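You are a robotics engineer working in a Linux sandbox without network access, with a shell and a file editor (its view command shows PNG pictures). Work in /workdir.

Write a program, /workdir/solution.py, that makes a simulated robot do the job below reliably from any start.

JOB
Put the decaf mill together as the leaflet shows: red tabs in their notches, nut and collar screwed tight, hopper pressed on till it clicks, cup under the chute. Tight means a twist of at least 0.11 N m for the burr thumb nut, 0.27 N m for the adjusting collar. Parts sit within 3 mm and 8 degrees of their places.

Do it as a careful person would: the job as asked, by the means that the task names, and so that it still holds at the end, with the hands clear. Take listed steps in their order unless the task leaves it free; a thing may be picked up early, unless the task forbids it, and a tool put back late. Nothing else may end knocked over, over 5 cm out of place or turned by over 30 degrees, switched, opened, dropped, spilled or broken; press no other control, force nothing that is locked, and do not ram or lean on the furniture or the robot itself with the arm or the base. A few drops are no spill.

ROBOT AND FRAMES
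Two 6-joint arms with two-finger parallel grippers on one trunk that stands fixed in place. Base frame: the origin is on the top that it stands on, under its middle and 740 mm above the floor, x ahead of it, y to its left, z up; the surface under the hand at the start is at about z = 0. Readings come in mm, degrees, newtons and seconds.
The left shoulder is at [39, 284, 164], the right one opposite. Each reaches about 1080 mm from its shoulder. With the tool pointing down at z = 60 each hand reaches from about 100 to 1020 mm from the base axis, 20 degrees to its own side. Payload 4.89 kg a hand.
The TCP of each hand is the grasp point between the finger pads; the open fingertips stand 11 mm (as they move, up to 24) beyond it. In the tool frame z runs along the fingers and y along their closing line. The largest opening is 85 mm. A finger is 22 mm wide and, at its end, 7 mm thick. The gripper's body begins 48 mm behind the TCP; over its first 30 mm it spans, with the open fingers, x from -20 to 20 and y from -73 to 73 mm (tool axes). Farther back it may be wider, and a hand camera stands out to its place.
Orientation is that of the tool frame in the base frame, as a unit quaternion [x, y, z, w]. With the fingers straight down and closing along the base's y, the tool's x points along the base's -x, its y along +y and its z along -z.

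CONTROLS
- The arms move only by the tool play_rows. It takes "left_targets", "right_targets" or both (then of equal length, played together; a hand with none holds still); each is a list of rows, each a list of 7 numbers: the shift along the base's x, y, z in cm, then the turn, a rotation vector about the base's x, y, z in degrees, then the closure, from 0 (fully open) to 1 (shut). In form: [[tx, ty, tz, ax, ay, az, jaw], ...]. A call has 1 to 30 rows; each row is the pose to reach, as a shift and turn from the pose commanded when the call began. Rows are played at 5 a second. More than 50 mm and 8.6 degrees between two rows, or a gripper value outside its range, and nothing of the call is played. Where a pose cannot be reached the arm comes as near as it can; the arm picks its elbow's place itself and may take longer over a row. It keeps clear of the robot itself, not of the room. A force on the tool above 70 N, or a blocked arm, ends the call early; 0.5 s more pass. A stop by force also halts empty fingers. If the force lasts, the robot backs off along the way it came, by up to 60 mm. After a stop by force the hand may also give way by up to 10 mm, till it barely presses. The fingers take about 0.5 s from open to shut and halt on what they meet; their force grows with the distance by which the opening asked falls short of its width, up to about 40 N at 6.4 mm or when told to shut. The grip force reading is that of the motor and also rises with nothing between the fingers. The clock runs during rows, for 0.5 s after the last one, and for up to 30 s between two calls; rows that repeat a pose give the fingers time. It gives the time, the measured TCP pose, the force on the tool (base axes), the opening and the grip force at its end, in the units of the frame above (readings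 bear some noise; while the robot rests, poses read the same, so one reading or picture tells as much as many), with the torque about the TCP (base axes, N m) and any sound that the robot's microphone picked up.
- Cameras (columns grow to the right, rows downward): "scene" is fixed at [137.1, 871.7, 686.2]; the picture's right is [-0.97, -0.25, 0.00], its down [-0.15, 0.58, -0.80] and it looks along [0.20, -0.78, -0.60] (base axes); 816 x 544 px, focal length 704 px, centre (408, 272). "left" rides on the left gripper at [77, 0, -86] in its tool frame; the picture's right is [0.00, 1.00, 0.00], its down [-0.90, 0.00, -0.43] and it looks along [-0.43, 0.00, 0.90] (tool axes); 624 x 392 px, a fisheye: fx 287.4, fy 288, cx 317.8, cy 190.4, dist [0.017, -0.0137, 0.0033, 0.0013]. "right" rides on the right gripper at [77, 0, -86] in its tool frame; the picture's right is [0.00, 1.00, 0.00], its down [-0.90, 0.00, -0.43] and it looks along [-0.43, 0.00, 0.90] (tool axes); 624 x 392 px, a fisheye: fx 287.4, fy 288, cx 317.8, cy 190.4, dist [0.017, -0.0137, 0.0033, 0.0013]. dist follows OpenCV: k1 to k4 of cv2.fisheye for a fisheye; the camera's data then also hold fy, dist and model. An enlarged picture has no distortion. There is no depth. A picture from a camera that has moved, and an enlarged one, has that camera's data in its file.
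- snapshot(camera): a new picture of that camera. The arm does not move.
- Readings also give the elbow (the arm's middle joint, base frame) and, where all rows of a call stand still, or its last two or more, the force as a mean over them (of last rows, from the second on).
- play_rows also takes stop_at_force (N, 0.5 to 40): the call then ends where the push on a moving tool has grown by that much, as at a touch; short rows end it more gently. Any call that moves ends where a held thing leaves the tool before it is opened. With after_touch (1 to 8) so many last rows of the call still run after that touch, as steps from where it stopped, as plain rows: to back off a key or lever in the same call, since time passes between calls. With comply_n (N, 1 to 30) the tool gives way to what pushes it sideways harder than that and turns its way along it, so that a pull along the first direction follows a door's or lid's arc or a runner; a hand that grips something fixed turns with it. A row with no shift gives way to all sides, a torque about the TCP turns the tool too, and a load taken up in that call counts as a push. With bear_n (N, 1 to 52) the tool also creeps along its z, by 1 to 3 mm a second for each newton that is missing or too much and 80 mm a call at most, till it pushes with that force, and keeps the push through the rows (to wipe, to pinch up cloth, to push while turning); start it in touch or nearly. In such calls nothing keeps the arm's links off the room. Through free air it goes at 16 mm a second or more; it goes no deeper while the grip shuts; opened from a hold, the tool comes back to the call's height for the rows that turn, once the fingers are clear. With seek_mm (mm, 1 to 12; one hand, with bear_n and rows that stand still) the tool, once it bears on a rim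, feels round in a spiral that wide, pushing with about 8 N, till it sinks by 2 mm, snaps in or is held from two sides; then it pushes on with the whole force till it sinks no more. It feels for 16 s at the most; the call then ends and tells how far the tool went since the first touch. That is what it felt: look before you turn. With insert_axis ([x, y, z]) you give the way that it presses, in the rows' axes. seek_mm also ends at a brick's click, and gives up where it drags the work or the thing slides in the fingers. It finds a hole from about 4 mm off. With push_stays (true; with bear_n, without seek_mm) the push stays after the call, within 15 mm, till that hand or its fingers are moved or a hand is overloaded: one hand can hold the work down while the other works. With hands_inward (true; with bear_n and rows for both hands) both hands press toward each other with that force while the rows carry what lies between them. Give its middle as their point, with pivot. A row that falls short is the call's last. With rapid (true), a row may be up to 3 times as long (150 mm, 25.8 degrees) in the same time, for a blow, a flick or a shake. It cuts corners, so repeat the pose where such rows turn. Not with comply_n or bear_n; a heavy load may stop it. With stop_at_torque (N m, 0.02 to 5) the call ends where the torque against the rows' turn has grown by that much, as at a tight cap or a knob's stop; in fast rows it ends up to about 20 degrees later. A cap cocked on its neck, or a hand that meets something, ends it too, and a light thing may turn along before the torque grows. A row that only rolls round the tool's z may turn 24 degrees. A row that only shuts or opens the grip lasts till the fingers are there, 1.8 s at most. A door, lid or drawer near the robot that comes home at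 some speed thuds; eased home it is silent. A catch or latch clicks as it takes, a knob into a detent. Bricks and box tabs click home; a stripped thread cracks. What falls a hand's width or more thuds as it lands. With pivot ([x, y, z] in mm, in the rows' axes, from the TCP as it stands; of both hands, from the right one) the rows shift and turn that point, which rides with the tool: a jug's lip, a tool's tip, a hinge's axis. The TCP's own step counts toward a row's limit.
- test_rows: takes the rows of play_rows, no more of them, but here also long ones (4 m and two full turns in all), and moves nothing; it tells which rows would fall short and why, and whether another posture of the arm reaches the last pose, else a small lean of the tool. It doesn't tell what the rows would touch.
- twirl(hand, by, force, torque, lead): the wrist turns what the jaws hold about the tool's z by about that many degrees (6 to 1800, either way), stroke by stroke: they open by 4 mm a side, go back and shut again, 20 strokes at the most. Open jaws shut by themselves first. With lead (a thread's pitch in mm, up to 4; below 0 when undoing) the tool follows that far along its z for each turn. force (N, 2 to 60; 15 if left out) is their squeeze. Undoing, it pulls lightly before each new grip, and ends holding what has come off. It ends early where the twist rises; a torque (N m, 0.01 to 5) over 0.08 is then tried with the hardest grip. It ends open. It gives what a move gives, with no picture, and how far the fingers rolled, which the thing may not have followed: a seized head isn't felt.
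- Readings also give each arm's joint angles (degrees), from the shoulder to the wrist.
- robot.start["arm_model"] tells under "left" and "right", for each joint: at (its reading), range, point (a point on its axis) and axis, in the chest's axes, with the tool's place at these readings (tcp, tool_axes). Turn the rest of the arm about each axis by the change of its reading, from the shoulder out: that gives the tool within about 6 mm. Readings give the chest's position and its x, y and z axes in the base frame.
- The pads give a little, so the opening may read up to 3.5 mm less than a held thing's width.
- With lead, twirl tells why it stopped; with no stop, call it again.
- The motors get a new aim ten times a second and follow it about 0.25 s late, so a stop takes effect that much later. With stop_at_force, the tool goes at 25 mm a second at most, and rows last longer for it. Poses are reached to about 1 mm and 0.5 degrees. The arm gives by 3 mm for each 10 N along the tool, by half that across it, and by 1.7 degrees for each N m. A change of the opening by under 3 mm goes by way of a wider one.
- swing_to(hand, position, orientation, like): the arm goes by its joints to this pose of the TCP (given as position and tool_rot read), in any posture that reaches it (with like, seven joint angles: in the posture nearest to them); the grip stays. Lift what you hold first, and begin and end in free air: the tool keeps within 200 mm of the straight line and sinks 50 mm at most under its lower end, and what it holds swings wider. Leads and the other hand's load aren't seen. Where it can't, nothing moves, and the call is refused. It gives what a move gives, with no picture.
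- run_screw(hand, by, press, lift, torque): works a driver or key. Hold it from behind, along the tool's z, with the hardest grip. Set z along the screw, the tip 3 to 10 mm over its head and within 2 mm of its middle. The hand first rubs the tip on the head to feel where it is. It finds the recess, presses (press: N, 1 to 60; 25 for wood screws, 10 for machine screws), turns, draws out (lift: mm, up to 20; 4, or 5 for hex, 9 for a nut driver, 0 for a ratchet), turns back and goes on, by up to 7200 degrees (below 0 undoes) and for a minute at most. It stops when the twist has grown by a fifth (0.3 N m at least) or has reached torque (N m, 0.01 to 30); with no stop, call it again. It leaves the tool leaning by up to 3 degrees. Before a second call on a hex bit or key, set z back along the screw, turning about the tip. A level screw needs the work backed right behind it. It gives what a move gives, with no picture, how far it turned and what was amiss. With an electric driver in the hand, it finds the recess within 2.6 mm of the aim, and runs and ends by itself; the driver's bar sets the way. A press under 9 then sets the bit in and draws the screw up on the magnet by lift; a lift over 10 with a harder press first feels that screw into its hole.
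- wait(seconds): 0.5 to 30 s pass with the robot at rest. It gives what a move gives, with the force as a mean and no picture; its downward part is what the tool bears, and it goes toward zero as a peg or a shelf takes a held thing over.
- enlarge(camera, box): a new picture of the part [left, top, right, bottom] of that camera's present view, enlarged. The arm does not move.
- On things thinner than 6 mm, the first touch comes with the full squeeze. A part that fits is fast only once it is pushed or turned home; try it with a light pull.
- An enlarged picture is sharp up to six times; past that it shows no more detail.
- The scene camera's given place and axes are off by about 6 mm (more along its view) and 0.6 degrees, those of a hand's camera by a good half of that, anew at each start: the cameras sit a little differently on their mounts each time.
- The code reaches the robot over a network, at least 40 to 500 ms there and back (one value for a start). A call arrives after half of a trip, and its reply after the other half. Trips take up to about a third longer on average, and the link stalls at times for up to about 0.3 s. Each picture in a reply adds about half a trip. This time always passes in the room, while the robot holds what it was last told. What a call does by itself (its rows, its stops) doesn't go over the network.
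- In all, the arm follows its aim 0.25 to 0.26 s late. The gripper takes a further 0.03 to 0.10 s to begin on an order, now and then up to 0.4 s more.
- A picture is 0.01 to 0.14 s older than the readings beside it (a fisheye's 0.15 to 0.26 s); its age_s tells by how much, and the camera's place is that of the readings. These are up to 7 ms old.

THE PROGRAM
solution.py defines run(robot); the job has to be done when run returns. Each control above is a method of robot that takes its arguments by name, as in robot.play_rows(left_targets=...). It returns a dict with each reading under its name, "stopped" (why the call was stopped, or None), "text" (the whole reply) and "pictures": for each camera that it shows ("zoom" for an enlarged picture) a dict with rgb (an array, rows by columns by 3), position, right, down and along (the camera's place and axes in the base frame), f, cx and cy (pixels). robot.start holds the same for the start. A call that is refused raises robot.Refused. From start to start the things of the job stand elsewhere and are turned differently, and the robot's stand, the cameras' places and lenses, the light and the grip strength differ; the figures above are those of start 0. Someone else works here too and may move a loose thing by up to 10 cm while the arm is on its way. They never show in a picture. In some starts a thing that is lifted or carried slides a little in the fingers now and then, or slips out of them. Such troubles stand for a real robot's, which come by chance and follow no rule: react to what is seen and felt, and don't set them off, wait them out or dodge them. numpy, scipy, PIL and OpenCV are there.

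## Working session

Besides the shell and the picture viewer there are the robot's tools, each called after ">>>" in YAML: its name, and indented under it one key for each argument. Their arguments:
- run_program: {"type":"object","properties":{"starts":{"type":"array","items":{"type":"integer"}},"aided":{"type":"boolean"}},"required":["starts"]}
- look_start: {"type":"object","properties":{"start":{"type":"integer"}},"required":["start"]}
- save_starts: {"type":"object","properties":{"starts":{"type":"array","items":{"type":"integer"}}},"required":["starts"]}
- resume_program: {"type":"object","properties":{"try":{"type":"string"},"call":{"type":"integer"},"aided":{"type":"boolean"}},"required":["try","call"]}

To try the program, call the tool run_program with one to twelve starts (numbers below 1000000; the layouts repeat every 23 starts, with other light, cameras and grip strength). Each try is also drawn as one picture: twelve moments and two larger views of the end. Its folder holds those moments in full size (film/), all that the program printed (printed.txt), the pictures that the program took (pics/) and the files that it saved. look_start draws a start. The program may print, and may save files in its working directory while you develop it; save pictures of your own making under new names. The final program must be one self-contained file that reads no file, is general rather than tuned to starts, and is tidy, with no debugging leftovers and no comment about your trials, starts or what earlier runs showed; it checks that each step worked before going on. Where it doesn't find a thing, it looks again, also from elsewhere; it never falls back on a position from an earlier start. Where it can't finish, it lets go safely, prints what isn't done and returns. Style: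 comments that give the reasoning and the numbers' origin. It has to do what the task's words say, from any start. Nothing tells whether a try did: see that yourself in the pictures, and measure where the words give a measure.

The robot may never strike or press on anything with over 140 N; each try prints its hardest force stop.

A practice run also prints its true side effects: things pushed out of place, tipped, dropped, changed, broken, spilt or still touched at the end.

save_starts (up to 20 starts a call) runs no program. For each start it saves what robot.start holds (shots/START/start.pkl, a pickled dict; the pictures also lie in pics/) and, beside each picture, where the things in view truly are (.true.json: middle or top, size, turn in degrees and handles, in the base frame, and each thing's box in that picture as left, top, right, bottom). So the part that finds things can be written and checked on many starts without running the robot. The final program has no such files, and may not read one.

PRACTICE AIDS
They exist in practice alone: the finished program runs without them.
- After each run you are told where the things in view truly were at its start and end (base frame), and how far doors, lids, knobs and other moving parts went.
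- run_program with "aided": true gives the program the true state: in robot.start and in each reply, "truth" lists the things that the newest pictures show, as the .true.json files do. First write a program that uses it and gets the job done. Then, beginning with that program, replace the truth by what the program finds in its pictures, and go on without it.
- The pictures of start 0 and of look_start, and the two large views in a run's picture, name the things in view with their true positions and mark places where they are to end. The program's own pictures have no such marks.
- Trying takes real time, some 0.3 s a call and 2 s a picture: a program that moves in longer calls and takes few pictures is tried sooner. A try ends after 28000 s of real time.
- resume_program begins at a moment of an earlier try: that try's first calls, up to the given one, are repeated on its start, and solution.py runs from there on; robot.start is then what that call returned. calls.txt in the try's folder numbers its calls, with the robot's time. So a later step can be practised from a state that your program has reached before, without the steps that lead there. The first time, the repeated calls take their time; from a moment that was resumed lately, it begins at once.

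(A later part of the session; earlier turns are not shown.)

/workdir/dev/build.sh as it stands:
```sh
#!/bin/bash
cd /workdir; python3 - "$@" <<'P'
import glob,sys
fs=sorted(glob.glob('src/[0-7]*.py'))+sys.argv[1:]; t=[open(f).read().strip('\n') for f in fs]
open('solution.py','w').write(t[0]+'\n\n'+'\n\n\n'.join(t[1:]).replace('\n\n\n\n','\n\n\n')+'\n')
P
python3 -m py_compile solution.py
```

>>> run_program:
  starts: [0,2,4,9,11,14,20,21]
  aided: true

```text
start 0: the program ran to its end; ended at 632 s after 303 calls; force stops 0; side effects: none; picture: runs/039_start0/film.png
truly, at the start (base frame, mm): decaf mill middle [324.0, 3.0, 84.0], turned -92.0 degrees; grounds sweeper middle [179.0, 43.0, 7.0], turned 26.0 degrees; cone burr middle [475.0, -1.0, 9.0], turned 179.0 degrees; ring burr middle [262.0, 344.0, 23.0], turned -69.0 degrees; hopper seal middle [222.0, -146.0, 13.0], turned 176.0 degrees; small hopper lid middle [538.0, -98.0, 14.0], turned -64.0 degrees; grounds cup middle [359.0, -170.0, 36.0], turned 172.0 degrees; burr thumb nut middle [346.0, 317.0, 15.0], turned -89.0 degrees; adjusting collar middle [410.0, 335.0, 15.0], turned -180.0 degrees; small hopper middle [480.0, -249.0, 41.0], turned -48.0 degrees; mill leaflet middle [612.0, 332.0, 133.0], turned -91.0 degrees; mill parts board middle [340.0, 220.0, 4.0], turned -90.0 degrees; mill fittings board middle [338.0, -177.0, 4.0], turned -89.0 degrees
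truly, at the end (base frame, mm): decaf mill middle [324.0, 3.0, 84.0], turned -92.0 degrees; grounds sweeper middle [342.0, 165.0, 15.0], turned -45.0 degrees; cone burr middle [475.0, -1.0, 9.0], turned 179.0 degrees; ring burr middle [262.0, 345.0, 23.0], turned -69.0 degrees; hopper seal middle [222.0, -146.0, 13.0], turned 176.0 degrees; small hopper lid middle [538.0, -98.0, 14.0], turned -64.0 degrees; grounds cup middle [359.0, -170.0, 36.0], turned 172.0 degrees; burr thumb nut middle [346.0, 317.0, 15.0], turned -89.0 degrees; adjusting collar middle [151.0, 212.0, 9.0], turned -167.0 degrees; small hopper middle [480.0, -249.0, 41.0], turned -48.0 degrees; mill parts board middle [340.0, 220.0, 4.0], turned -90.0 degrees; mill leaflet middle [612.0, 332.0, 133.0], turned -91.0 degrees; mill fittings board middle [338.0, -177.0, 4.0], turned -89.0 degrees
collar 170 -> 0 True 2
sweeper 180 -> 0 True 1

start 2: the program ran to its end; ended at 740 s after 359 calls; force stops 0; side effects: none; picture: runs/039_start2/film.png
truly, at the start (base frame, mm): decaf mill middle [345.0, -38.0, 84.0], turned -92.0 degrees; grounds sweeper middle [398.0, 263.0, 15.0], turned -126.0 degrees; cone burr middle [146.0, 75.0, 9.0], turned -5.0 degrees; ring burr middle [173.0, 2.0, 18.0], turned 61.0 degrees; hopper seal middle [267.0, -376.0, 9.0], turned -5.0 degrees; small hopper lid middle [224.0, -160.0, 22.0], turned -1.0 degrees; grounds cup middle [322.0, -170.0, 36.0], turned 112.0 degrees; burr thumb nut middle [368.0, 184.0, 15.0], turned 164.0 degrees; adjusting collar middle [288.0, 216.0, 17.0], turned 63.0 degrees; small hopper middle [441.0, -160.0, 44.0], turned -83.0 degrees; mill fittings board middle [340.0, -250.0, 4.0], turned -90.0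 degrees; mill leaflet middle [598.0, 256.0, 133.0], turned -94.0 degrees; mill parts board middle [340.0, 170.0, 4.0], turned -90.0 degrees
truly, at the end (base frame, mm): decaf mill middle [345.0, -38.0, 84.0], turned -92.0 degrees; grounds sweeper middle [398.0, 263.0, 15.0], turned -125.0 degrees; cone burr middle [146.0, 75.0, 9.0], turned -5.0 degrees; ring burr middle [173.0, 2.0, 18.0], turned 61.0 degrees; hopper seal middle [267.0, -376.0, 9.0], turned -5.0 degrees; small hopper lid middle [126.0, -181.0, 14.0], turned 55.0 degrees; grounds cup middle [322.0, -170.0, 36.0], turned 112.0 degrees; burr thumb nut middle [368.0, 184.0, 15.0], turned 164.0 degrees; adjusting collar middle [266.0, 352.0, 9.0], turned 27.0 degrees; small hopper middle [441.0, -160.0, 44.0], turned -83.0 degrees; mill leaflet middle [598.0, 256.0, 133.0], turned -94.0 degrees; mill fittings board middle [340.0, -250.0, 4.0], turned -90.0 degrees; mill parts board middle [340.0, 170.0, 4.0], turned -90.0 degrees
adjusting collar: it slipped out of the fingers
collar 180 -> 0 True 3
lid 151 -> 0 True 1

start 4: the program ran to its end; ended at 622 s after 315 calls; force stops 0; side effects: none; picture: runs/039_start4/film.png
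truly, at the start (base frame, mm): decaf mill middle [531.0, -10.0, 84.0], turned 97.0 degrees; grounds sweeper middle [289.0, 61.0, 7.0], turned -2.0 degrees; cone burr middle [389.0, 290.0, 17.0], turned -31.0 degrees; ring burr middle [406.0, 143.0, 26.0], turned 94.0 degrees; hopper seal middle [477.0, -138.0, 10.0], turned -66.0 degrees; small hopper lid middle [293.0, -356.0, 14.0], turned -34.0 degrees; grounds cup middle [299.0, -41.0, 28.0], turned 15.0 degrees; burr thumb nut middle [227.0, -83.0, 7.0], turned 14.0 degrees; adjusting collar middle [265.0, 158.0, 17.0], turned -133.0 degrees; small hopper middle [427.0, -287.0, 44.0], turned -53.0 degrees; mill leaflet middle [594.0, 360.0, 133.0], turned -90.0 degrees; mill fittings board middle [340.0, -204.0, 4.0], turned -89.0 degrees; mill parts board middle [345.0, 226.0, 4.0], turned -91.0 degrees
truly, at the end (base frame, mm): decaf mill middle [531.0, -10.0, 84.0], turned 97.0 degrees; grounds sweeper middle [289.0, 61.0, 7.0], turned -2.0 degrees; cone burr middle [364.0, 286.0, 17.0], turned 56.0 degrees; ring burr middle [406.0, 143.0, 26.0], turned 94.0 degrees; hopper seal middle [477.0, -138.0, 10.0], turned -66.0 degrees; small hopper lid middle [293.0, -356.0, 14.0], turned -34.0 degrees; grounds cup middle [299.0, -41.0, 28.0], turned 15.0 degrees; burr thumb nut middle [227.0, -83.0, 7.0], turned 14.0 degrees; adjusting collar middle [151.0, 139.0, 9.0], turned -96.0 degrees; small hopper middle [427.0, -287.0, 44.0], turned -53.0 degrees; mill leaflet middle [594.0, 360.0, 133.0], turned -90.0 degrees; mill parts board middle [345.0, 226.0, 4.0], turned -91.0 degrees; mill fittings board middle [340.0, -204.0, 4.0], turned -89.0 degrees
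cone 180 -> 0 True 2
collar 171 -> 0 True 2

start 9: the program ran to its end; ended at 1118 s after 546 calls; force stops 0; side effects: none; picture: runs/039_start9/film.png
truly, at the start (base frame, mm): decaf mill middle [331.0, 19.0, 84.0], turned -94.0 degrees; grounds sweeper middle [210.0, -118.0, 14.0], turned -169.0 degrees; cone burr middle [278.0, 182.0, 17.0], turned -7.0 degrees; ring burr middle [279.0, 350.0, 22.0], turned 113.0 degrees; hopper seal middle [182.0, -9.0, 5.0], turned -74.0 degrees; small hopper lid middle [297.0, -109.0, 22.0], turned 98.0 degrees; grounds cup middle [202.0, -288.0, 33.0], turned -164.0 degrees; burr thumb nut middle [459.0, 127.0, 15.0], turned -114.0 degrees; adjusting collar middle [154.0, 208.0, 9.0], turned 166.0 degrees; small hopper middle [407.0, -294.0, 44.0], turned -61.0 degrees; mill leaflet middle [602.0, 327.0, 133.0], turned -90.0 degrees; mill fittings board middle [340.0, -200.0, 4.0], turned -90.0 degrees
truly, at the end (base frame, mm): decaf mill middle [331.0, 19.0, 84.0], turned -94.0 degrees; grounds sweeper middle [210.0, -118.0, 14.0], turned -169.0 degrees; cone burr middle [278.0, 182.0, 17.0], turned -7.0 degrees; ring burr middle [279.0, 350.0, 22.0], turned 113.0 degrees; hopper seal middle [182.0, -9.0, 5.0], turned -74.0 degrees; small hopper lid middle [297.0, -109.0, 22.0], turned 98.0 degrees; grounds cup middle [283.0, 21.0, 42.0], turned 26.0 degrees; burr thumb nut middle [459.0, 127.0, 15.0], turned -114.0 degrees; adjusting collar middle [154.0, 208.0, 9.0], turned 166.0 degrees; small hopper middle [503.0, -339.0, 36.0], turned 165.0 degrees; mill leaflet middle [602.0, 327.0, 133.0], turned -90.0 degrees; mill parts board middle [340.0, 220.0, 4.0], turned -90.0 degrees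; mill fittings board middle [340.0, -200.0, 4.0], turned -90.0 degrees
hopper 180 -> 0 True 2
grounds cup: the grounds cup is not where it was
grounds cup: it slipped out of the fingers
cup 180 -> 0 True 6

start 11: the program ran to its end; ended at 609 s after 310 calls; force stops 0; side effects: none; picture: runs/039_start11/film.png
truly, at the start (base frame, mm): decaf mill middle [328.0, -43.0, 84.0], turned -88.0 degrees; grounds sweeper middle [468.0, -27.0, 7.0], turned -102.0 degrees; cone burr middle [287.0, 137.0, 17.0], turned -18.0 degrees; ring burr middle [356.0, 187.0, 26.0], turned -16.0 degrees; hopper seal middle [166.0, -63.0, 5.0], turned -92.0 degrees; small hopper lid middle [276.0, -366.0, 20.0], turned 122.0 degrees; grounds cup middle [232.0, 69.0, 36.0], turned -21.0 degrees; burr thumb nut middle [323.0, 303.0, 7.0], turned 58.0 degrees; adjusting collar middle [155.0, 166.0, 9.0], turned 33.0 degrees; small hopper middle [461.0, -172.0, 44.0], turned 55.0 degrees; mill leaflet middle [600.0, 258.0, 133.0], turned -88.0 degrees; mill fittings board middle [340.0, -250.0, 4.0], turned -90.0 degrees
truly, at the end (base frame, mm): decaf mill middle [328.0, -43.0, 84.0], turned -88.0 degrees; grounds sweeper middle [468.0, -27.0, 7.0], turned -102.0 degrees; cone burr middle [287.0, 137.0, 17.0], turned -19.0 degrees; ring burr middle [401.0, 205.0, 26.0], turned -152.0 degrees; hopper seal middle [166.0, -63.0, 5.0], turned -92.0 degrees; small hopper lid middle [276.0, -366.0, 20.0], turned 122.0 degrees; grounds cup middle [232.0, 69.0, 36.0], turned -21.0 degrees; burr thumb nut middle [323.0, 303.0, 7.0], turned 58.0 degrees; adjusting collar middle [151.0, 210.0, 9.0], turned 8.0 degrees; small hopper middle [461.0, -172.0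, 44.0], turned 55.0 degrees; mill leaflet middle [600.0, 258.0, 133.0], turned -88.0 degrees; mill fittings board middle [340.0, -250.0, 4.0], turned -90.0 degrees; mill parts board middle [340.0, 170.0, 4.0], turned -90.0 degrees
ring 180 -> 0 True 2
collar 170 -> 0 True 2

start 14: the program ran to its end; ended at 974 s after 456 calls; force stops 0; side effects: none; picture: runs/039_start14/film.png
truly, at the start (base frame, mm): decaf mill middle [350.0, 0.0, 84.0], turned -102.0 degrees; grounds sweeper middle [141.0, 50.0, 7.0], turned 11.0 degrees; cone burr middle [323.0, 204.0, 17.0], turned 83.0 degrees; ring burr middle [295.0, 263.0, 26.0], turned -176.0 degrees; hopper seal middle [314.0, -130.0, 13.0], turned -35.0 degrees; small hopper lid middle [157.0, -158.0, 14.0], turned 135.0 degrees; grounds cup middle [310.0, -226.0, 36.0], turned 73.0 degrees; burr thumb nut middle [307.0, 101.0, 7.0], turned -101.0 degrees; adjusting collar middle [391.0, 260.0, 17.0], turned -94.0 degrees; small hopper middle [153.0, -36.0, 36.0], turned -94.0 degrees; mill leaflet middle [601.0, 329.0, 133.0], turned -90.0 degrees; mill fittings board middle [340.0, -200.0, 4.0], turned -90.0 degrees; mill parts board middle [340.0, 220.0, 4.0], turned -90.0 degrees
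truly, at the end (base frame, mm): decaf mill middle [350.0, 0.0, 84.0], turned -102.0 degrees; grounds sweeper middle [141.0, 50.0, 7.0], turned 11.0 degrees; cone burr middle [323.0, 204.0, 17.0], turned 83.0 degrees; ring burr middle [295.0, 263.0, 26.0], turned -176.0 degrees; hopper seal middle [314.0, -130.0, 13.0], turned -35.0 degrees; small hopper lid middle [152.0, -181.0, 14.0], turned 123.0 degrees; grounds cup middle [304.0, 9.0, 42.0], turned 74.0 degrees; burr thumb nut middle [307.0, 101.0, 7.0], turned -101.0 degrees; adjusting collar middle [391.0, 260.0, 17.0], turned -94.0 degrees; small hopper middle [153.0, -36.0, 36.0], turned -94.0 degrees; mill leaflet middle [601.0, 329.0, 133.0], turned -90.0 degrees; mill parts board middle [340.0, 220.0, 4.0], turned -90.0 degrees; mill fittings board middle [340.0, -200.0, 4.0], turned -90.0 degrees
lid 180 -> 0 True 1
grounds cup: it slipped out of the fingers
grounds cup: it slipped out of the fingers
cup 180 -> 0 True 5

start 20: the program ran to its end; ended at 600 s after 324 calls; force stops 0; side effects: none; picture: runs/039_start20/film.png
truly, at the start (base frame, mm): decaf mill middle [336.0, 5.0, 84.0], turned -91.0 degrees; grounds sweeper middle [238.0, 108.0, 13.0], turned 93.0 degrees; cone burr middle [228.0, 320.0, 17.0], turned -60.0 degrees; ring burr middle [186.0, 13.0, 18.0], turned -156.0 degrees; hopper seal middle [162.0, 140.0, 5.0], turned 80.0 degrees; small hopper lid middle [170.0, -242.0, 18.0], turned 71.0 degrees; grounds cup middle [451.0, -167.0, 36.0], turned -94.0 degrees; burr thumb nut middle [404.0, 365.0, 7.0], turned -24.0 degrees; adjusting collar middle [302.0, 243.0, 17.0], turned 111.0 degrees; small hopper middle [326.0, -221.0, 44.0], turned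 -88.0 degrees; mill leaflet middle [621.0, 323.0, 133.0], turned -90.0 degrees
truly, at the end (base frame, mm): decaf mill middle [336.0, 5.0, 84.0], turned -91.0 degrees; grounds sweeper middle [408.0, 182.0, 15.0], turned -20.0 degrees; cone burr middle [228.0, 320.0, 17.0], turned -60.0 degrees; ring burr middle [186.0, 13.0, 18.0], turned -156.0 degrees; hopper seal middle [162.0, 140.0, 5.0], turned 80.0 degrees; small hopper lid middle [170.0, -242.0, 18.0], turned 71.0 degrees; grounds cup middle [451.0, -167.0, 36.0], turned -94.0 degrees; burr thumb nut middle [404.0, 365.0, 7.0], turned -24.0 degrees; adjusting collar middle [302.0, 243.0, 17.0], turned 111.0 degrees; small hopper middle [505.0, -338.0, 36.0], turned 170.0 degrees; mill parts board middle [340.0, 220.0, 4.0], turned -90.0 degrees; mill leaflet middle [621.0, 323.0, 133.0], turned -90.0 degrees; mill fittings board middle [332.0, -197.0, 4.0], turned -97.0 degrees
sweeper 144 -> 0 True 1
hopper 180 -> 0 True 2

start 21: the program ran to its end; ended at 881 s after 468 calls; force stops 0; side effects: none; picture: runs/039_start21/film.png
truly, at the start (base frame, mm): decaf mill middle [340.0, 10.0, 84.0], turned -90.0 degrees; grounds sweeper middle [330.0, 269.0, 15.0], turned 89.0 degrees; cone burr middle [446.0, 126.0, 17.0], turned -37.0 degrees; ring burr middle [194.0, 338.0, 19.0], turned -129.0 degrees; hopper seal middle [332.0, -134.0, 13.0], turned -98.0 degrees; small hopper lid middle [295.0, -295.0, 22.0], turned -162.0 degrees; grounds cup middle [114.0, -65.0, 28.0], turned 89.0 degrees; burr thumb nut middle [402.0, 398.0, 7.0], turned 128.0 degrees; adjusting collar middle [186.0, 45.0, 9.0], turned 64.0 degrees; small hopper middle [517.0, 1.0, 36.0], turned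 48.0 degrees; mill leaflet middle [583.0, 319.0, 133.0], turned -89.0 degrees; mill parts board middle [340.0, 220.0, 4.0], turned -90.0 degrees
truly, at the end (base frame, mm): decaf mill middle [340.0, 10.0, 84.0], turned -90.0 degrees; grounds sweeper middle [330.0, 269.0, 15.0], turned 89.0 degrees; cone burr middle [504.0, -212.0, 9.0], turned -17.0 degrees; ring burr middle [194.0, 338.0, 19.0], turned -129.0 degrees; hopper seal middle [332.0, -134.0, 13.0], turned -98.0 degrees; small hopper lid middle [295.0, -295.0, 22.0], turned -162.0 degrees; grounds cup middle [114.0, -65.0, 28.0], turned 89.0 degrees; burr thumb nut middle [402.0, 398.0, 7.0], turned 128.0 degrees; adjusting collar middle [152.0, 176.0, 9.0], turned 23.0 degrees; small hopper middle [517.0, 1.0, 36.0], turned 48.0 degrees; mill leaflet middle [583.0, 319.0, 133.0], turned -89.0 degrees; mill parts board middle [340.0, 220.0, 4.0], turned -90.0 degrees; mill fittings board middle [340.0, -200.0, 4.0], turned -90.0 degrees
collar 180 -> 0 True 2
cone 180 -> 0 True 2
```

```bash
cd /workdir && dev/build.sh; for s in 0 2 4 9 11 14 20 21; do echo "== $s"; grep -E "~ true|#####|!! (Trouble|MOVED)|> let_go|=====" runs/039_start$s/log.txt | sed -E 's/^ +[0-9]+ +[0-9.]+ +//; s/~ true [a-z]+ \[[^]]*\] tilt //; s/> let_go/(let go)/; s/===== [a-z0-9]*/|/' | uniq | tr '\n' ' ' | sed 's/#####/\n  #/g'; echo; done
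```

```text
== 0

  # plan ['collar', 'sweeper'] 12 !! MOVED collar [410.0, 335.0, 15.0] -> [432.0, 424.0, 9.0] since 81 0 !! Trouble the adjusting collar is not where it was 
  # flipping failed the adjusting collar is not where it was (let go) 80 (let go) 170 
  # FLIPPED collar 170 | 92 (let go) | 22 (let go) 0 
  # RESULT collar True 100 (let go) 114 180 
  # FLIPPED sweeper 180 | 78 (let go) 0 
  # RESULT sweeper True 
== 2

  # plan ['collar', 'lid'] 0 80 (let go) 178 180 
  # FLIPPED collar 180 | !! Trouble it slipped out of the fingers (let go) | 93 (let go) 91 | 21 23 (let go) 0 
  # RESULT collar True 11 
  # flipping failed it slipped out of the fingers (let go) 98 (let go) 100 114 151 
  # FLIPPED lid 151 | 59 (let go) 0 
  # RESULT lid True 
== 4

  # plan ['cone', 'collar'] 0 100 (let go) 120 179 (let go) 
  # FLIPPED cone 180 | 100 (let go) 120 | 40 (let go) 0 
  # RESULT cone True 80 (let go) 171 
  # FLIPPED collar 171 | 92 (let go) | 90 15 (let go) 0 
  # RESULT collar True 
== 9

  # plan ['hopper', 'cup'] 0 100 (let go) 69 !! Trouble the right arm did not get where it was sent (None) 
  # flipping failed the right arm did not get where it was sent (None) (let go) !! Trouble it slipped out of the fingers 
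  # flipping failed it slipped out of the fingers (let go) 173 (let go) 180 
  # FLIPPED hopper 180 | 100 (let go) 69 | 15 (let go) 0 
  # RESULT hopper True 15 119 (let go) 90 166 178 (let go) 180 
  # FLIPPED cup 180 | 100 (let go) 90 | 36 (let go) 0 | !! Trouble the grounds cup is not where it was (let go) | 90 !! Trouble it slipped out of the fingers (let go) | 15 (let go) 0 | 12 0 (let go) 
  # RESULT cup True 
== 11

  # plan ['ring', 'collar'] 0 100 (let go) 102 178 (let go) 180 
  # FLIPPED ring 180 | 100 (let go) 102 | 22 20 (let go) 0 
  # RESULT ring True 80 (let go) 170 
  # FLIPPED collar 170 | 93 (let go) 91 | 22 (let go) 0 
  # RESULT collar True 
== 14

  # plan ['lid', 'cup'] 0 100 (let go) 133 175 180 
  # FLIPPED lid 180 | 78 (let go) 0 
  # RESULT lid True 104 (let go) 90 162 180 
  # flipping failed it slipped out of the fingers (let go) 
  # FLIPPED cup 180 | 100 (let go) 90 | !! Trouble it slipped out of the fingers (let go) | 15 (let go) 0 | !! Trouble it slipped out of the fingers (let go) | 3 0 (let go) 
  # RESULT cup True 
== 20

  # plan ['sweeper', 'hopper'] 18 15 !! Trouble the fingers closed to 11 mm, not 16 
  # flipping failed the fingers closed to 11 mm, not 16 (let go) 12 100 (let go) 110 144 
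  # FLIPPED sweeper 144 | 53 (let go) 0 
  # RESULT sweeper True 100 (let go) 69 173 (let go) 180 
  # FLIPPED hopper 180 | 100 (let go) 69 | 16 (let go) 0 
  # RESULT hopper True 
== 21

  # plan ['collar', 'cone'] 0 !! Trouble it slipped out of the fingers 
  # flipping failed it slipped out of the fingers (let go) 80 (let go) 178 180 
  # FLIPPED collar 180 | 94 (let go) 91 | 20 (let go) 0 
  # RESULT collar True 3 0 !! Trouble it slipped out of the fingers 
  # flipping failed it slipped out of the fingers (let go) 100 97 (let go) 120 177 (let go) 0 100 180 (let go) 
  # FLIPPED cone 180 | 103 (let go) 120 | 40 (let go) 0 
  # RESULT cone True 
```

```bash
cd /workdir && grep -n -B12 -A6 -m1 "did not get where" runs/039_start9/log.txt | cut -c1-330; echo ....; grep -n -B22 -A3 -m1 "cup is not where" runs/039_start9/log.txt | cut -c1-200; diff dev/solution_036.py solution.py; awk 'length>120' solution.py | wc -l
```

```text
130-  94  170.0    ~ true hopper [507.0, -349.0, 156.0] tilt 100
131-  94  170.0 . play_ r 25  p [ 490.7 -322.5  155.2] F [0.5 0.3 0.4] gap 77.2  
132-  95  174.4 . play_ r 5 {'stop_at_force': 6} p [ 488.2 -321.8   61.4] F [-0.3  0.2 -1.5] gap 77.2  
133-  96  177.1 . play_ r 13 {'stop_at_force': 3} p [ 490.  -323.1   44. ] F [0.5 1.  0.2] gap 77.2 STOP stopped in row 10 (right hand): the force on the tool changed by as much as was asked; the commanded pose now lies on the row's line, as far along as the tool got 
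134-  96  177.1 > let_go
135-  97  178.2      ~ true hopper [528.0, -359.0, 37.0] tilt 69
136-  97  178.2   . play_ r 1  p [ 489.9 -323.1   43.9] F [ 0.1 -0.1  0.9] gap 85.2  
137-  98  179.7   . play_ r 4  p [ 478.5 -305.3   57.6] F [ 0.5 -0.2  0.2] gap 85.2  
138-  99  181.1   . play_ r 4  p [ 477.4 -305.6  123. ] F [ 0.6 -0.3 -1.2] gap 85.2  
139-  99  181.1 > examine right hopper
140-  99  181.1   > make_way right
141- 100  182.2   . play_ r 15  p [ 479.6 -304.9  132.4] F [-0.3  0.9  0.6] gap 85.2  right hand out of reach, approached as far as the arm can: row 1 (row 1: the arm would meet the robot's body; short by 4.0 mm and 0.0 degrees)
142: 100  182.2   !! Trouble the right arm did not get where it was sent (None)
143- 100  182.2 ##### flipping failed the right arm did not get where it was sent (None)
144- 100  182.2 > recover
145- 101  183.8   . wait r 0 {'seconds': 1.0} p [ 479.7 -304.8  132.3] F [ 0.2 -0.4  0.1] gap 85.2  
146- 101  183.8   > let_go
147- 102  184.7     . play_ r 1  p [ 479.7 -304.8  132.3] F [-0.1  0.4  0. ] gap 85.2  
148- 102  184.7 > examine right hopper
....
640- 399  818.5      ~ true cup [154.0, -245.0, 147.0] tilt 36
641- 399  818.5   . play_ l 14  p [ 161.9 -242.3  154.3] F [-0.4 -0.2 -0.4] gap 53.5  
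642- 400  822.8   . play_ l 5 {'stop_at_force': 6} p [ 163.8 -243.    60.7] F [-1.1 -1.  -0.6] gap 53.5  
643- 401  825.6   . play_ l 12 {'stop_at_force': 3} p [ 163.2 -242.3   44.2] F [0.4 0.4 0.9] gap 53.5 STOP stopped in row 11 (left hand): the force on the tool changed by as much as was asked; the com
644- 401  825.6   > let_go
645- 402  826.7        ~ true cup [188.0, -234.0, 28.0] tilt 0
646- 402  826.7     . play_ l 1  p [ 163.2 -242.3   44.1] F [-0.8 -0.2  0. ] gap 62.6  
647- 403  828.1     . play_ l 4  p [ 181.4 -236.1   58.5] F [-0.3 -0.1  0. ] gap 62.6  
648- 404  829.6     . play_ l 4  p [ 183.4 -234.9  127. ] F [-0.4 -0.1  0.3] gap 62.6  
649- 404  829.6 ===== cup404
650- 404  829.6 > take cup
651- 404  829.6   > choose_grasp cup
652- 404  829.6     = right local [-0.8  3.  49.5] lean 18 merit 5.8 [1.3s]
653- 404  829.6   > examine right cup
654- 405  831.9     . play_ r 1  p [  20.9 -227.4  628.2] F [ 0.3  0.4 -0.9] gap 84.7  
655- 405  831.9     > make_way right
656- 406  834.9       . play_ l 11  p [230.7  59.4 400.2] F [ 0.6 -0.3  0.5] gap 62.6  
657- 407  838.6     . play_ r 15  p [ 130.7 -204.4  128.3] F [-0.5 -0.8  0.2] gap 84.7  
658- 409  839.7     . zoom r 93
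659- 409  839.7     > make_way right
660- 410  843.0     . play_ r 12  p [ 191.6 -214.9  127.8] F [ 0.5 -0.4 -0.1] gap 84.7  
661- 412  844.2     . zoom r 94
662: 412  844.2     !! Trouble the grounds cup is not where it was
663- 412  844.2   !! Trouble the grounds cup is not where it was
664- 412  844.2 > recover
665- 413  847.5   . wait r 0 {'seconds': 1.0} p [ 191.5 -214.9  127.8] F [-0.6  0.4  0. ] gap 84.7  
1550a1551,1552
>         if name == "cup" and place.inverse()(found.pose.p)[0] > 1.6:  # out of the ridge's open side
>             return False
1797,1798c1799,1804
<         shape = PARTS[name].shape
<         return min(angle(axis, Z) - 15, 80 if shape.height > 1.15 * shape.radius else 112)
---
>         shape, tilt = PARTS[name].shape, angle(axis, Z)
>         # The collar's weight is 13 of its 18 mm up. Let go of between 65 and 89 degrees, it rocks back
>         # with enough swing to land on its head, so it is stood on its edge, just past the square.
>         if name == "collar" and tilt > 145:
>             return tilt - 93
>         return min(tilt - 15, 80 if shape.height > 1.15 * shape.radius else 112)
2129,2130c2135,2138
<         if self.foot()[2] > way[4][2] + 0.7 * RIDGE:  # it stands on the ridge
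<             self.press(8, seek_mm=4)
---
>         # Caught on the ridge's edge, it slides down with a push; from its top the way is felt for.
>         for feeling in ({}, {"seek_mm": 4}):
>             if self.foot()[2] > way[4][2] + RIDGE / 2:
>                 self.press(8, **feeling)
0
```

```bash
cd /workdir && dev/build.sh && cp solution.py dev/solution_040.py && rm -rf /tmp/src_040 && cp -r src /tmp/src_040 && md5sum solution.py && tail -3 solution.py && grep -c -E "pickle|truth|PLANS" solution.py
```

```text
59cf5d89225bd636297e73211c0393cb  solution.py

def run(robot):
    Job(robot).run()
0
```

>>> run_program:
  starts: [2347,2350,2352,2354,2358,2360,2361,2362,2364,2365]

```text
start 2347: the program ran to its end; ended at 891 s after 457 calls; force stops 0; side effects: none; picture: runs/040_start2347/film.png
truly, at the start (base frame, mm): decaf mill middle [269.0, -50.0, 84.0], turned -93.0 degrees; grounds sweeper middle [151.0, 279.0, 7.0], turned -114.0 degrees; cone burr middle [370.0, 165.0, 17.0], turned 51.0 degrees; ring burr middle [379.0, 350.0, 18.0], turned -88.0 degrees; hopper seal middle [271.0, 64.0, 12.0], turned 142.0 degrees; small hopper lid middle [191.0, -288.0, 18.0], turned -65.0 degrees; grounds cup middle [178.0, -180.0, 28.0], turned -23.0 degrees; burr thumb nut middle [431.0, -66.0, 7.0], turned -26.0 degrees; adjusting collar middle [144.0, 123.0, 9.0], turned 47.0 degrees; small hopper middle [436.0, -327.0, 44.0], turned -74.0 degrees; mill leaflet middle [603.0, 210.0, 133.0], turned -87.0 degrees; mill fittings board middle [349.0, -252.0, 4.0], turned -94.0 degrees
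truly, at the end (base frame, mm): decaf mill middle [269.0, -51.0, 84.0], turned -93.0 degrees; cone burr middle [303.0, -53.0, 148.0], turned 19.0 degrees; ring burr middle [303.0, -52.0, 149.0], turned 87.0 degrees; hopper seal middle [303.0, -52.0, 151.0], turned 137.0 degrees; small hopper lid middle [303.0, -52.0, 235.0], turned -38.0 degrees; grounds cup middle [222.0, -48.0, 42.0], turned 4.0 degrees; burr thumb nut middle [303.0, -52.0, 164.0], turned -59.0 degrees; adjusting collar middle [303.0, -52.0, 138.0], turned 3.0 degrees; small hopper middle [303.0, -52.0, 192.0], turned -32.0 degrees; mill fittings board middle [349.0, -252.0, 4.0], turned -94.0 degrees; mill leaflet middle [603.0, 210.0, 133.0], turned -87.0 degrees; mill parts board middle [340.0, 170.0, 4.0], turned -90.0 degrees
grounds sweeper: in place
cone burr: in place
burr thumb nut: in place
ring burr: in place
adjusting collar: the adjusting collar is not where it was
adjusting collar: in place
hopper seal: in place
small hopper: in place
small hopper lid: in place
grounds cup: in place
The mill is put together.

start 2350: the program ran to its end; ended at 856 s after 414 calls; force stops 0; side effects: none; picture: runs/040_start2350/film.png
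truly, at the start (base frame, mm): decaf mill middle [531.0, -10.0, 84.0], turned 97.0 degrees; grounds sweeper middle [289.0, 61.0, 7.0], turned -2.0 degrees; cone burr middle [389.0, 290.0, 17.0], turned -31.0 degrees; ring burr middle [406.0, 143.0, 26.0], turned 94.0 degrees; hopper seal middle [477.0, -138.0, 10.0], turned -66.0 degrees; small hopper lid middle [293.0, -356.0, 14.0], turned -34.0 degrees; grounds cup middle [299.0, -41.0, 28.0], turned 15.0 degrees; burr thumb nut middle [227.0, -83.0, 7.0], turned 14.0 degrees; adjusting collar middle [265.0, 158.0, 17.0], turned -133.0 degrees; small hopper middle [427.0, -287.0, 44.0], turned -53.0 degrees; mill leaflet middle [594.0, 360.0, 133.0], turned -90.0 degrees; mill parts board middle [345.0, 226.0, 4.0], turned -91.0 degrees; mill fittings board middle [340.0, -204.0, 4.0], turned -89.0 degrees
truly, at the end (base frame, mm): decaf mill middle [531.0, -10.0, 84.0], turned 97.0 degrees; grounds sweeper middle [497.0, -14.0, 132.0], turned 5.0 degrees; cone burr middle [497.0, -14.0, 148.0], turned -69.0 degrees; ring burr middle [498.0, -15.0, 149.0], turned 97.0 degrees; hopper seal middle [498.0, -14.0, 151.0], turned -73.0 degrees; small hopper lid middle [498.0, -14.0, 235.0], turned 18.0 degrees; grounds cup middle [582.0, -3.0, 42.0], turned -84.0 degrees; burr thumb nut middle [497.0, -14.0, 164.0], turned -36.0 degrees; adjusting collar middle [497.0, -14.0, 138.0], turned -149.0 degrees; small hopper middle [497.0, -14.0, 192.0], turned -16.0 degrees; mill leaflet middle [596.0, 359.0, 133.0], turned -90.0 degrees; mill parts board middle [345.0, 226.0, 4.0], turned -91.0 degrees; mill fittings board middle [340.0, -204.0, 4.0], turned -89.0 degrees
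grounds sweeper: in place
cone burr: in place
burr thumb nut: in place
ring burr: in place
adjusting collar: in place
hopper seal: in place
small hopper: in place
small hopper lid: in place
grounds cup: in place
The mill is put together.

start 2352: the program ran to its end; ended at 993 s after 499 calls; force stops 0; side effects: none; picture: runs/040_start2352/film.png
truly, at the start (base frame, mm): decaf mill middle [207.0, 10.0, 84.0], turned -100.0 degrees; grounds sweeper middle [59.0, 275.0, 7.0], turned 22.0 degrees; cone burr middle [352.0, 241.0, 17.0], turned -143.0 degrees; ring burr middle [129.0, 130.0, 26.0], turned 90.0 degrees; hopper seal middle [380.0, -91.0, 9.0], turned -115.0 degrees; small hopper lid middle [105.0, -252.0, 20.0], turned -79.0 degrees; grounds cup middle [217.0, -137.0, 36.0], turned 144.0 degrees; burr thumb nut middle [211.0, 300.0, 15.0], turned 26.0 degrees; adjusting collar middle [251.0, 231.0, 17.0], turned 6.0 degrees; small hopper middle [260.0, -258.0, 44.0], turned -170.0 degrees; mill leaflet middle [510.0, 256.0, 133.0], turned -88.0 degrees; mill fittings board middle [240.0, -200.0, 4.0], turned -90.0 degrees
truly, at the end (base frame, mm): decaf mill middle [207.0, 9.0, 84.0], turned -100.0 degrees; cone burr middle [241.0, 3.0, 148.0], turned 65.0 degrees; ring burr middle [241.0, 4.0, 149.0], turned 80.0 degrees; hopper seal middle [240.0, 3.0, 151.0], turned -97.0 degrees; small hopper lid middle [240.0, 4.0, 235.0], turned -58.0 degrees; grounds cup middle [161.0, 18.0, 42.0], turned 104.0 degrees; burr thumb nut middle [241.0, 4.0, 164.0], turned -3.0 degrees; adjusting collar middle [241.0, 4.0, 138.0], turned -17.0 degrees; small hopper middle [241.0, 4.0, 192.0], turned -134.0 degrees; mill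 leaflet middle [510.0, 256.0, 133.0], turned -88.0 degrees; mill parts board middle [240.0, 220.0, 4.0], turned -90.0 degrees; mill fittings board middle [240.0, -200.0, 4.0], turned -90.0 degrees
grounds sweeper: in place
cone burr: it slipped out of the fingers
cone burr: in place
burr thumb nut: in place
ring burr: in place
adjusting collar: the adjusting collar is not where it was
adjusting collar: in place
hopper seal: in place
small hopper: in place
small hopper lid: in place
grounds cup: in place
The mill is put together.

start 2354: the program ran to its end; ended at 821 s after 398 calls; force stops 0; side effects: none; picture: runs/040_start2354/film.png
truly, at the start (base frame, mm): decaf mill middle [240.0, 10.0, 84.0], turned -90.0 degrees; grounds sweeper middle [76.0, 90.0, 7.0], turned 41.0 degrees; ring burr middle [93.0, 270.0, 22.0], turned 7.0 degrees; hopper seal middle [123.0, -103.0, 13.0], turned 90.0 degrees; small hopper lid middle [128.0, -245.0, 22.0], turned 32.0 degrees; grounds cup middle [257.0, -166.0, 36.0], turned 153.0 degrees; burr thumb nut middle [179.0, 145.0, 15.0], turned -14.0 degrees; adjusting collar middle [309.0, 162.0, 17.0], turned -49.0 degrees; small hopper middle [388.0, -251.0, 40.0], turned -149.0 degrees; mill leaflet middle [510.0, 338.0, 133.0], turned -88.0 degrees; mill parts board middle [240.0, 220.0, 4.0], turned -90.0 degrees
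truly, at the end (base frame, mm): decaf mill middle [240.0, 10.0, 84.0], turned -90.0 degrees; grounds sweeper middle [274.0, 10.0, 132.0], turned 72.0 degrees; ring burr middle [274.0, 10.0, 149.0], turned -90.0 degrees; hopper seal middle [273.0, 9.0, 151.0], turned 74.0 degrees; small hopper lid middle [273.0, 10.0, 235.0], turned 62.0 degrees; grounds cup middle [191.0, 9.0, 42.0], turned 108.0 degrees; burr thumb nut middle [274.0, 10.0, 164.0], turned -43.0 degrees; adjusting collar middle [274.0, 10.0, 138.0], turned -81.0 degrees; small hopper middle [274.0, 10.0, 192.0], turned -105.0 degrees; mill leaflet middle [510.0, 338.0, 133.0], turned -88.0 degrees; mill parts board middle [240.0, 220.0, 4.0], turned -90.0 degrees; mill fittings board middle [231.0, -193.0, 4.0], turned -86.0 degrees
grounds sweeper: in place
cone burr: in place
burr thumb nut: in place
ring burr: in place
adjusting collar: in place
hopper seal: in place
small hopper: in place
small hopper lid: in place
grounds cup: in place
The mill is put together.

start 2358: the program ran to its end; ended at 910 s after 411 calls; force stops 0; side effects: none; picture: runs/040_start2358/film.png
truly, at the start (base frame, mm): decaf mill middle [274.0, -3.0, 84.0], turned 97.0 degrees; grounds sweeper middle [149.0, 299.0, 15.0], turned 141.0 degrees; cone burr middle [252.0, 199.0, 17.0], turned -77.0 degrees; ring burr middle [12.0, 208.0, 18.0], turned 78.0 degrees; hopper seal middle [138.0, -125.0, 13.0], turned -87.0 degrees; small hopper lid middle [121.0, -255.0, 20.0], turned 42.0 degrees; grounds cup middle [292.0, -171.0, 36.0], turned -109.0 degrees; burr thumb nut middle [102.0, 53.0, 7.0], turned 66.0 degrees; adjusting collar middle [247.0, 315.0, 17.0], turned -75.0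 degrees; small hopper middle [328.0, -314.0, 41.0], turned 155.0 degrees; mill leaflet middle [518.0, 268.0, 133.0], turned -90.0 degrees; mill fittings board middle [250.0, -197.0, 4.0], turned -87.0 degrees
truly, at the end (base frame, mm): decaf mill middle [274.0, -3.0, 84.0], turned 97.0 degrees; grounds sweeper middle [241.0, -8.0, 132.0], turned 119.0 degrees; cone burr middle [240.0, -7.0, 148.0], turned -115.0 degrees; hopper seal middle [240.0, -7.0, 151.0], turned -79.0 degrees; small hopper lid middle [240.0, -7.0, 235.0], turned 64.0 degrees; grounds cup middle [322.0, 3.0, 42.0], turned 48.0 degrees; burr thumb nut middle [241.0, -7.0, 164.0], turned 87.0 degrees; adjusting collar middle [241.0, -7.0, 138.0], turned -95.0 degrees; small hopper middle [241.0, -7.0, 192.0], turned -140.0 degrees; mill leaflet middle [518.0, 268.0, 133.0], turned -90.0 degrees; mill parts board middle [240.0, 220.0, 4.0], turned -90.0 degrees; mill fittings board middle [250.0, -197.0, 4.0], turned -87.0 degrees
grounds sweeper: in place
cone burr: in place
burr thumb nut: in place
ring burr: in place
adjusting collar: in place
hopper seal: in place
small hopper: in place
small hopper lid: in place
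grounds cup: in place
The mill is put together.

start 2360: the program ran to its end; ended at 819 s after 419 calls; force stops 0; side effects: none; picture: runs/040_start2360/film.png
truly, at the start (base frame, mm): decaf mill middle [350.0, 0.0, 84.0], turned -102.0 degrees; cone burr middle [323.0, 204.0, 17.0], turned 83.0 degrees; ring burr middle [295.0, 263.0, 26.0], turned -176.0 degrees; hopper seal middle [314.0, -130.0, 13.0], turned -35.0 degrees; grounds cup middle [310.0, -226.0, 36.0], turned 73.0 degrees; burr thumb nut middle [307.0, 101.0, 7.0], turned -101.0 degrees; adjusting collar middle [391.0, 260.0, 17.0], turned -94.0 degrees; mill leaflet middle [601.0, 329.0, 133.0], turned -90.0 degrees; mill fittings board middle [340.0, -200.0, 4.0], turned -90.0 degrees; mill parts board middle [340.0, 220.0, 4.0], turned -90.0 degrees
truly, at the end (base frame, mm): decaf mill middle [349.0, 0.0, 84.0], turned -102.0 degrees; cone burr middle [382.0, -7.0, 148.0], turned 72.0 degrees; ring burr middle [383.0, -8.0, 149.0], turned 78.0 degrees; hopper seal middle [382.0, -8.0, 151.0], turned -32.0 degrees; small hopper lid middle [382.0, -8.0, 235.0], turned 122.0 degrees; grounds cup middle [301.0, 10.0, 42.0], turned 76.0 degrees; burr thumb nut middle [382.0, -7.0, 164.0], turned -63.0 degrees; adjusting collar middle [382.0, -7.0, 138.0], turned -146.0 degrees; small hopper middle [382.0, -7.0, 192.0], turned -121.0 degrees; mill leaflet middle [601.0, 329.0, 133.0], turned -90.0 degrees; mill parts board middle [340.0, 220.0, 4.0], turned -90.0 degrees; mill fittings board middle [340.0, -200.0, 4.0], turned -90.0 degrees
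grounds sweeper: in place
cone burr: in place
burr thumb nut: in place
ring burr: in place
adjusting collar: in place
hopper seal: in place
small hopper: in place
small hopper lid: in place
grounds cup: in place
The mill is put together.

start 2361: the program ran to its end; ended at 978 s after 500 calls; force stops 0; side effects: none; picture: runs/040_start2361/film.png
truly, at the start (base frame, mm): decaf mill middle [289.0, 46.0, 84.0], turned -90.0 degrees; grounds sweeper middle [312.0, 159.0, 13.0], turned 19.0 degrees; cone burr middle [387.0, 355.0, 17.0], turned 46.0 degrees; ring burr middle [49.0, 282.0, 18.0], turned 90.0 degrees; hopper seal middle [89.0, -84.0, 5.0], turned -118.0 degrees; small hopper lid middle [322.0, -95.0, 22.0], turned -10.0 degrees; grounds cup middle [439.0, -91.0, 32.0], turned 176.0 degrees; burr thumb nut middle [464.0, 49.0, 7.0], turned -49.0 degrees; adjusting collar middle [101.0, 148.0, 9.0], turned 76.0 degrees; small hopper middle [313.0, -216.0, 44.0], turned -174.0 degrees; mill leaflet middle [551.0, 325.0, 133.0], turned -91.0 degrees; mill fittings board middle [293.0, -150.0, 4.0], turned -90.0 degrees
truly, at the end (base frame, mm): decaf mill middle [289.0, 46.0, 84.0], turned -90.0 degrees; grounds sweeper middle [323.0, 45.0, 132.0], turned 35.0 degrees; cone burr middle [323.0, 45.0, 148.0], turned -15.0 degrees; hopper seal middle [323.0, 45.0, 151.0], turned -148.0 degrees; small hopper lid middle [323.0, 45.0, 235.0], turned 4.0 degrees; grounds cup middle [240.0, 46.0, 42.0], turned 8.0 degrees; burr thumb nut middle [323.0, 45.0, 164.0], turned -53.0 degrees; adjusting collar middle [323.0, 45.0, 138.0], turned 72.0 degrees; small hopper middle [323.0, 45.0, 192.0], turned -144.0 degrees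; mill leaflet middle [551.0, 325.0, 133.0], turned -91.0 degrees; mill parts board middle [290.0, 270.0, 4.0], turned -90.0 degrees; mill fittings board middle [293.0, -150.0, 4.0], turned -90.0 degrees
grounds sweeper: in place
cone burr: in place
burr thumb nut: in place
ring burr: in place
adjusting collar: in place
hopper seal: in place
small hopper: in place
small hopper lid: in place
grounds cup: it slipped out of the fingers
grounds cup: in place
The mill is put together.

start 2362: the program ran to its end; ended at 1132 s after 566 calls; force stops 0; side effects: none; picture: runs/040_start2362/film.png
truly, at the start (base frame, mm): decaf mill middle [337.0, -44.0, 84.0], turned -84.0 degrees; grounds sweeper middle [123.0, -19.0, 7.0], turned -52.0 degrees; cone burr middle [348.0, 177.0, 17.0], turned 28.0 degrees; ring burr middle [319.0, 356.0, 18.0], turned -130.0 degrees; hopper seal middle [411.0, -343.0, 13.0], turned 41.0 degrees; small hopper lid middle [295.0, -195.0, 22.0], turned 65.0 degrees; grounds cup middle [376.0, 98.0, 36.0], turned -92.0 degrees; burr thumb nut middle [184.0, 319.0, 7.0], turned -35.0 degrees; adjusting collar middle [211.0, 87.0, 15.0], turned 69.0 degrees; small hopper middle [495.0, -4.0, 36.0], turned -91.0 degrees; mill leaflet middle [603.0, 271.0, 133.0], turned -91.0 degrees; mill parts board middle [339.0, 172.0, 4.0], turned -88.0 degrees; mill fittings board middle [337.0, -247.0, 4.0], turned -94.0 degrees
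truly, at the end (base frame, mm): decaf mill middle [336.0, -44.0, 84.0], turned -84.0 degrees; grounds sweeper middle [371.0, -41.0, 132.0], turned -41.0 degrees; cone burr middle [371.0, -41.0, 148.0], turned 6.0 degrees; ring burr middle [370.0, -41.0, 149.0], turned 96.0 degrees; hopper seal middle [369.0, -41.0, 151.0], turned 93.0 degrees; small hopper lid middle [370.0, -40.0, 235.0], turned 86.0 degrees; grounds cup middle [289.0, -48.0, 42.0], turned 54.0 degrees; burr thumb nut middle [370.0, -41.0, 164.0], turned -52.0 degrees; adjusting collar middle [370.0, -41.0, 138.0], turned 131.0 degrees; small hopper middle [370.0, -41.0, 192.0], turned -100.0 degrees; mill leaflet middle [603.0, 271.0, 133.0], turned -91.0 degrees; mill fittings board middle [337.0, -247.0, 4.0], turned -94.0 degrees; mill parts board middle [339.0, 172.0, 4.0], turned -88.0 degrees
grounds sweeper: it slipped out of the fingers
grounds sweeper: in place
cone burr: in place
burr thumb nut: in place
ring burr: in place
adjusting collar: it slipped out of the fingers
adjusting collar: in place
hopper seal: in place
small hopper: in place
small hopper lid: in place
grounds cup: it slipped out of the fingers
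grounds cup: in place
The mill is put together.

start 2364: the program ran to its end; ended at 862 s after 419 calls; force stops 0; side effects: none; picture: runs/040_start2364/film.png
truly, at the start (base frame, mm): decaf mill middle [331.0, 29.0, 84.0], turned -81.0 degrees; grounds sweeper middle [425.0, 338.0, 12.0], turned -149.0 degrees; cone burr middle [245.0, 236.0, 17.0], turned 162.0 degrees; ring burr middle [214.0, 336.0, 22.0], turned -133.0 degrees; hopper seal middle [455.0, -155.0, 13.0], turned 179.0 degrees; small hopper lid middle [216.0, -271.0, 21.0], turned -40.0 degrees; grounds cup middle [133.0, -116.0, 28.0], turned -172.0 degrees; burr thumb nut middle [306.0, 127.0, 15.0], turned 110.0 degrees; adjusting collar middle [428.0, 170.0, 17.0], turned -139.0 degrees; small hopper middle [342.0, -189.0, 44.0], turned -154.0 degrees; mill leaflet middle [589.0, 282.0, 133.0], turned -88.0 degrees; mill fittings board middle [344.0, -193.0, 4.0], turned -90.0 degrees; mill parts board middle [340.0, 220.0, 4.0], turned -90.0 degrees
truly, at the end (base frame, mm): decaf mill middle [331.0, 29.0, 84.0], turned -81.0 degrees; grounds sweeper middle [365.0, 35.0, 132.0], turned 157.0 degrees; cone burr middle [364.0, 34.0, 148.0], turned 144.0 degrees; ring burr middle [365.0, 34.0, 149.0], turned -82.0 degrees; hopper seal middle [364.0, 34.0, 151.0], turned -157.0 degrees; small hopper lid middle [364.0, 35.0, 235.0], turned -1.0 degrees; grounds cup middle [284.0, 23.0, 42.0], turned -164.0 degrees; burr thumb nut middle [364.0, 35.0, 164.0], turned 87.0 degrees; adjusting collar middle [364.0, 35.0, 138.0], turned -159.0 degrees; small hopper middle [364.0, 35.0, 192.0], turned -131.0 degrees; mill leaflet middle [589.0, 282.0, 133.0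], turned -88.0 degrees; mill parts board middle [340.0, 220.0, 4.0], turned -90.0 degrees; mill fittings board middle [344.0, -193.0, 4.0], turned -90.0 degrees
grounds sweeper: in place
cone burr: in place
burr thumb nut: in place
ring burr: in place
adjusting collar: in place
hopper seal: in place
small hopper: in place
small hopper lid: in place
grounds cup: in place
The mill is put together.

start 2365: the program ran to its end; ended at 1163 s after 532 calls; force stops 0; side effects: none; picture: runs/040_start2365/film.png
truly, at the start (base frame, mm): decaf mill middle [300.0, 48.0, 84.0], turned 93.0 degrees; grounds sweeper middle [197.0, 306.0, 15.0], turned 92.0 degrees; cone burr middle [136.0, 288.0, 17.0], turned 162.0 degrees; ring burr middle [342.0, 283.0, 26.0], turned 51.0 degrees; hopper seal middle [263.0, -167.0, 13.0], turned 86.0 degrees; small hopper lid middle [125.0, -22.0, 18.0], turned 104.0 degrees; grounds cup middle [122.0, -206.0, 36.0], turned 118.0 degrees; adjusting collar middle [84.0, 104.0, 9.0], turned -54.0 degrees; small hopper middle [338.0, -329.0, 36.0], turned -172.0 degrees; green t-shirt middle [153.0, 683.0, 44.0]; mill leaflet middle [507.0, 375.0, 133.0], turned -93.0 degrees; mill fittings board middle [240.0, -150.0, 4.0], turned -90.0 degrees
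truly, at the end (base frame, mm): decaf mill middle [300.0, 48.0, 84.0], turned 93.0 degrees; grounds sweeper middle [265.0, 46.0, 132.0], turned 66.0 degrees; cone burr middle [265.0, 46.0, 148.0], turned 139.0 degrees; ring burr middle [266.0, 46.0, 149.0], turned 93.0 degrees; hopper seal middle [265.0, 46.0, 151.0], turned 106.0 degrees; small hopper lid middle [265.0, 46.0, 235.0], turned 17.0 degrees; grounds cup middle [350.0, 52.0, 42.0], turned 17.0 degrees; adjusting collar middle [266.0, 46.0, 138.0], turned 43.0 degrees; small hopper middle [266.0, 46.0, 192.0], turned -109.0 degrees; mill leaflet middle [507.0, 375.0, 133.0], turned -93.0 degrees; mill parts board middle [240.0, 270.0, 4.0], turned -90.0 degrees; mill fittings board middle [240.0, -150.0, 4.0], turned -90.0 degrees
grounds sweeper: in place
cone burr: in place
burr thumb nut: in place
ring burr: the ring burr is not where it was
ring burr: in place
adjusting collar: it slipped out of the fingers
adjusting collar: in place
hopper seal: in place
small hopper: in place
small hopper lid: in place
grounds cup: in place
The mill is put together.
```

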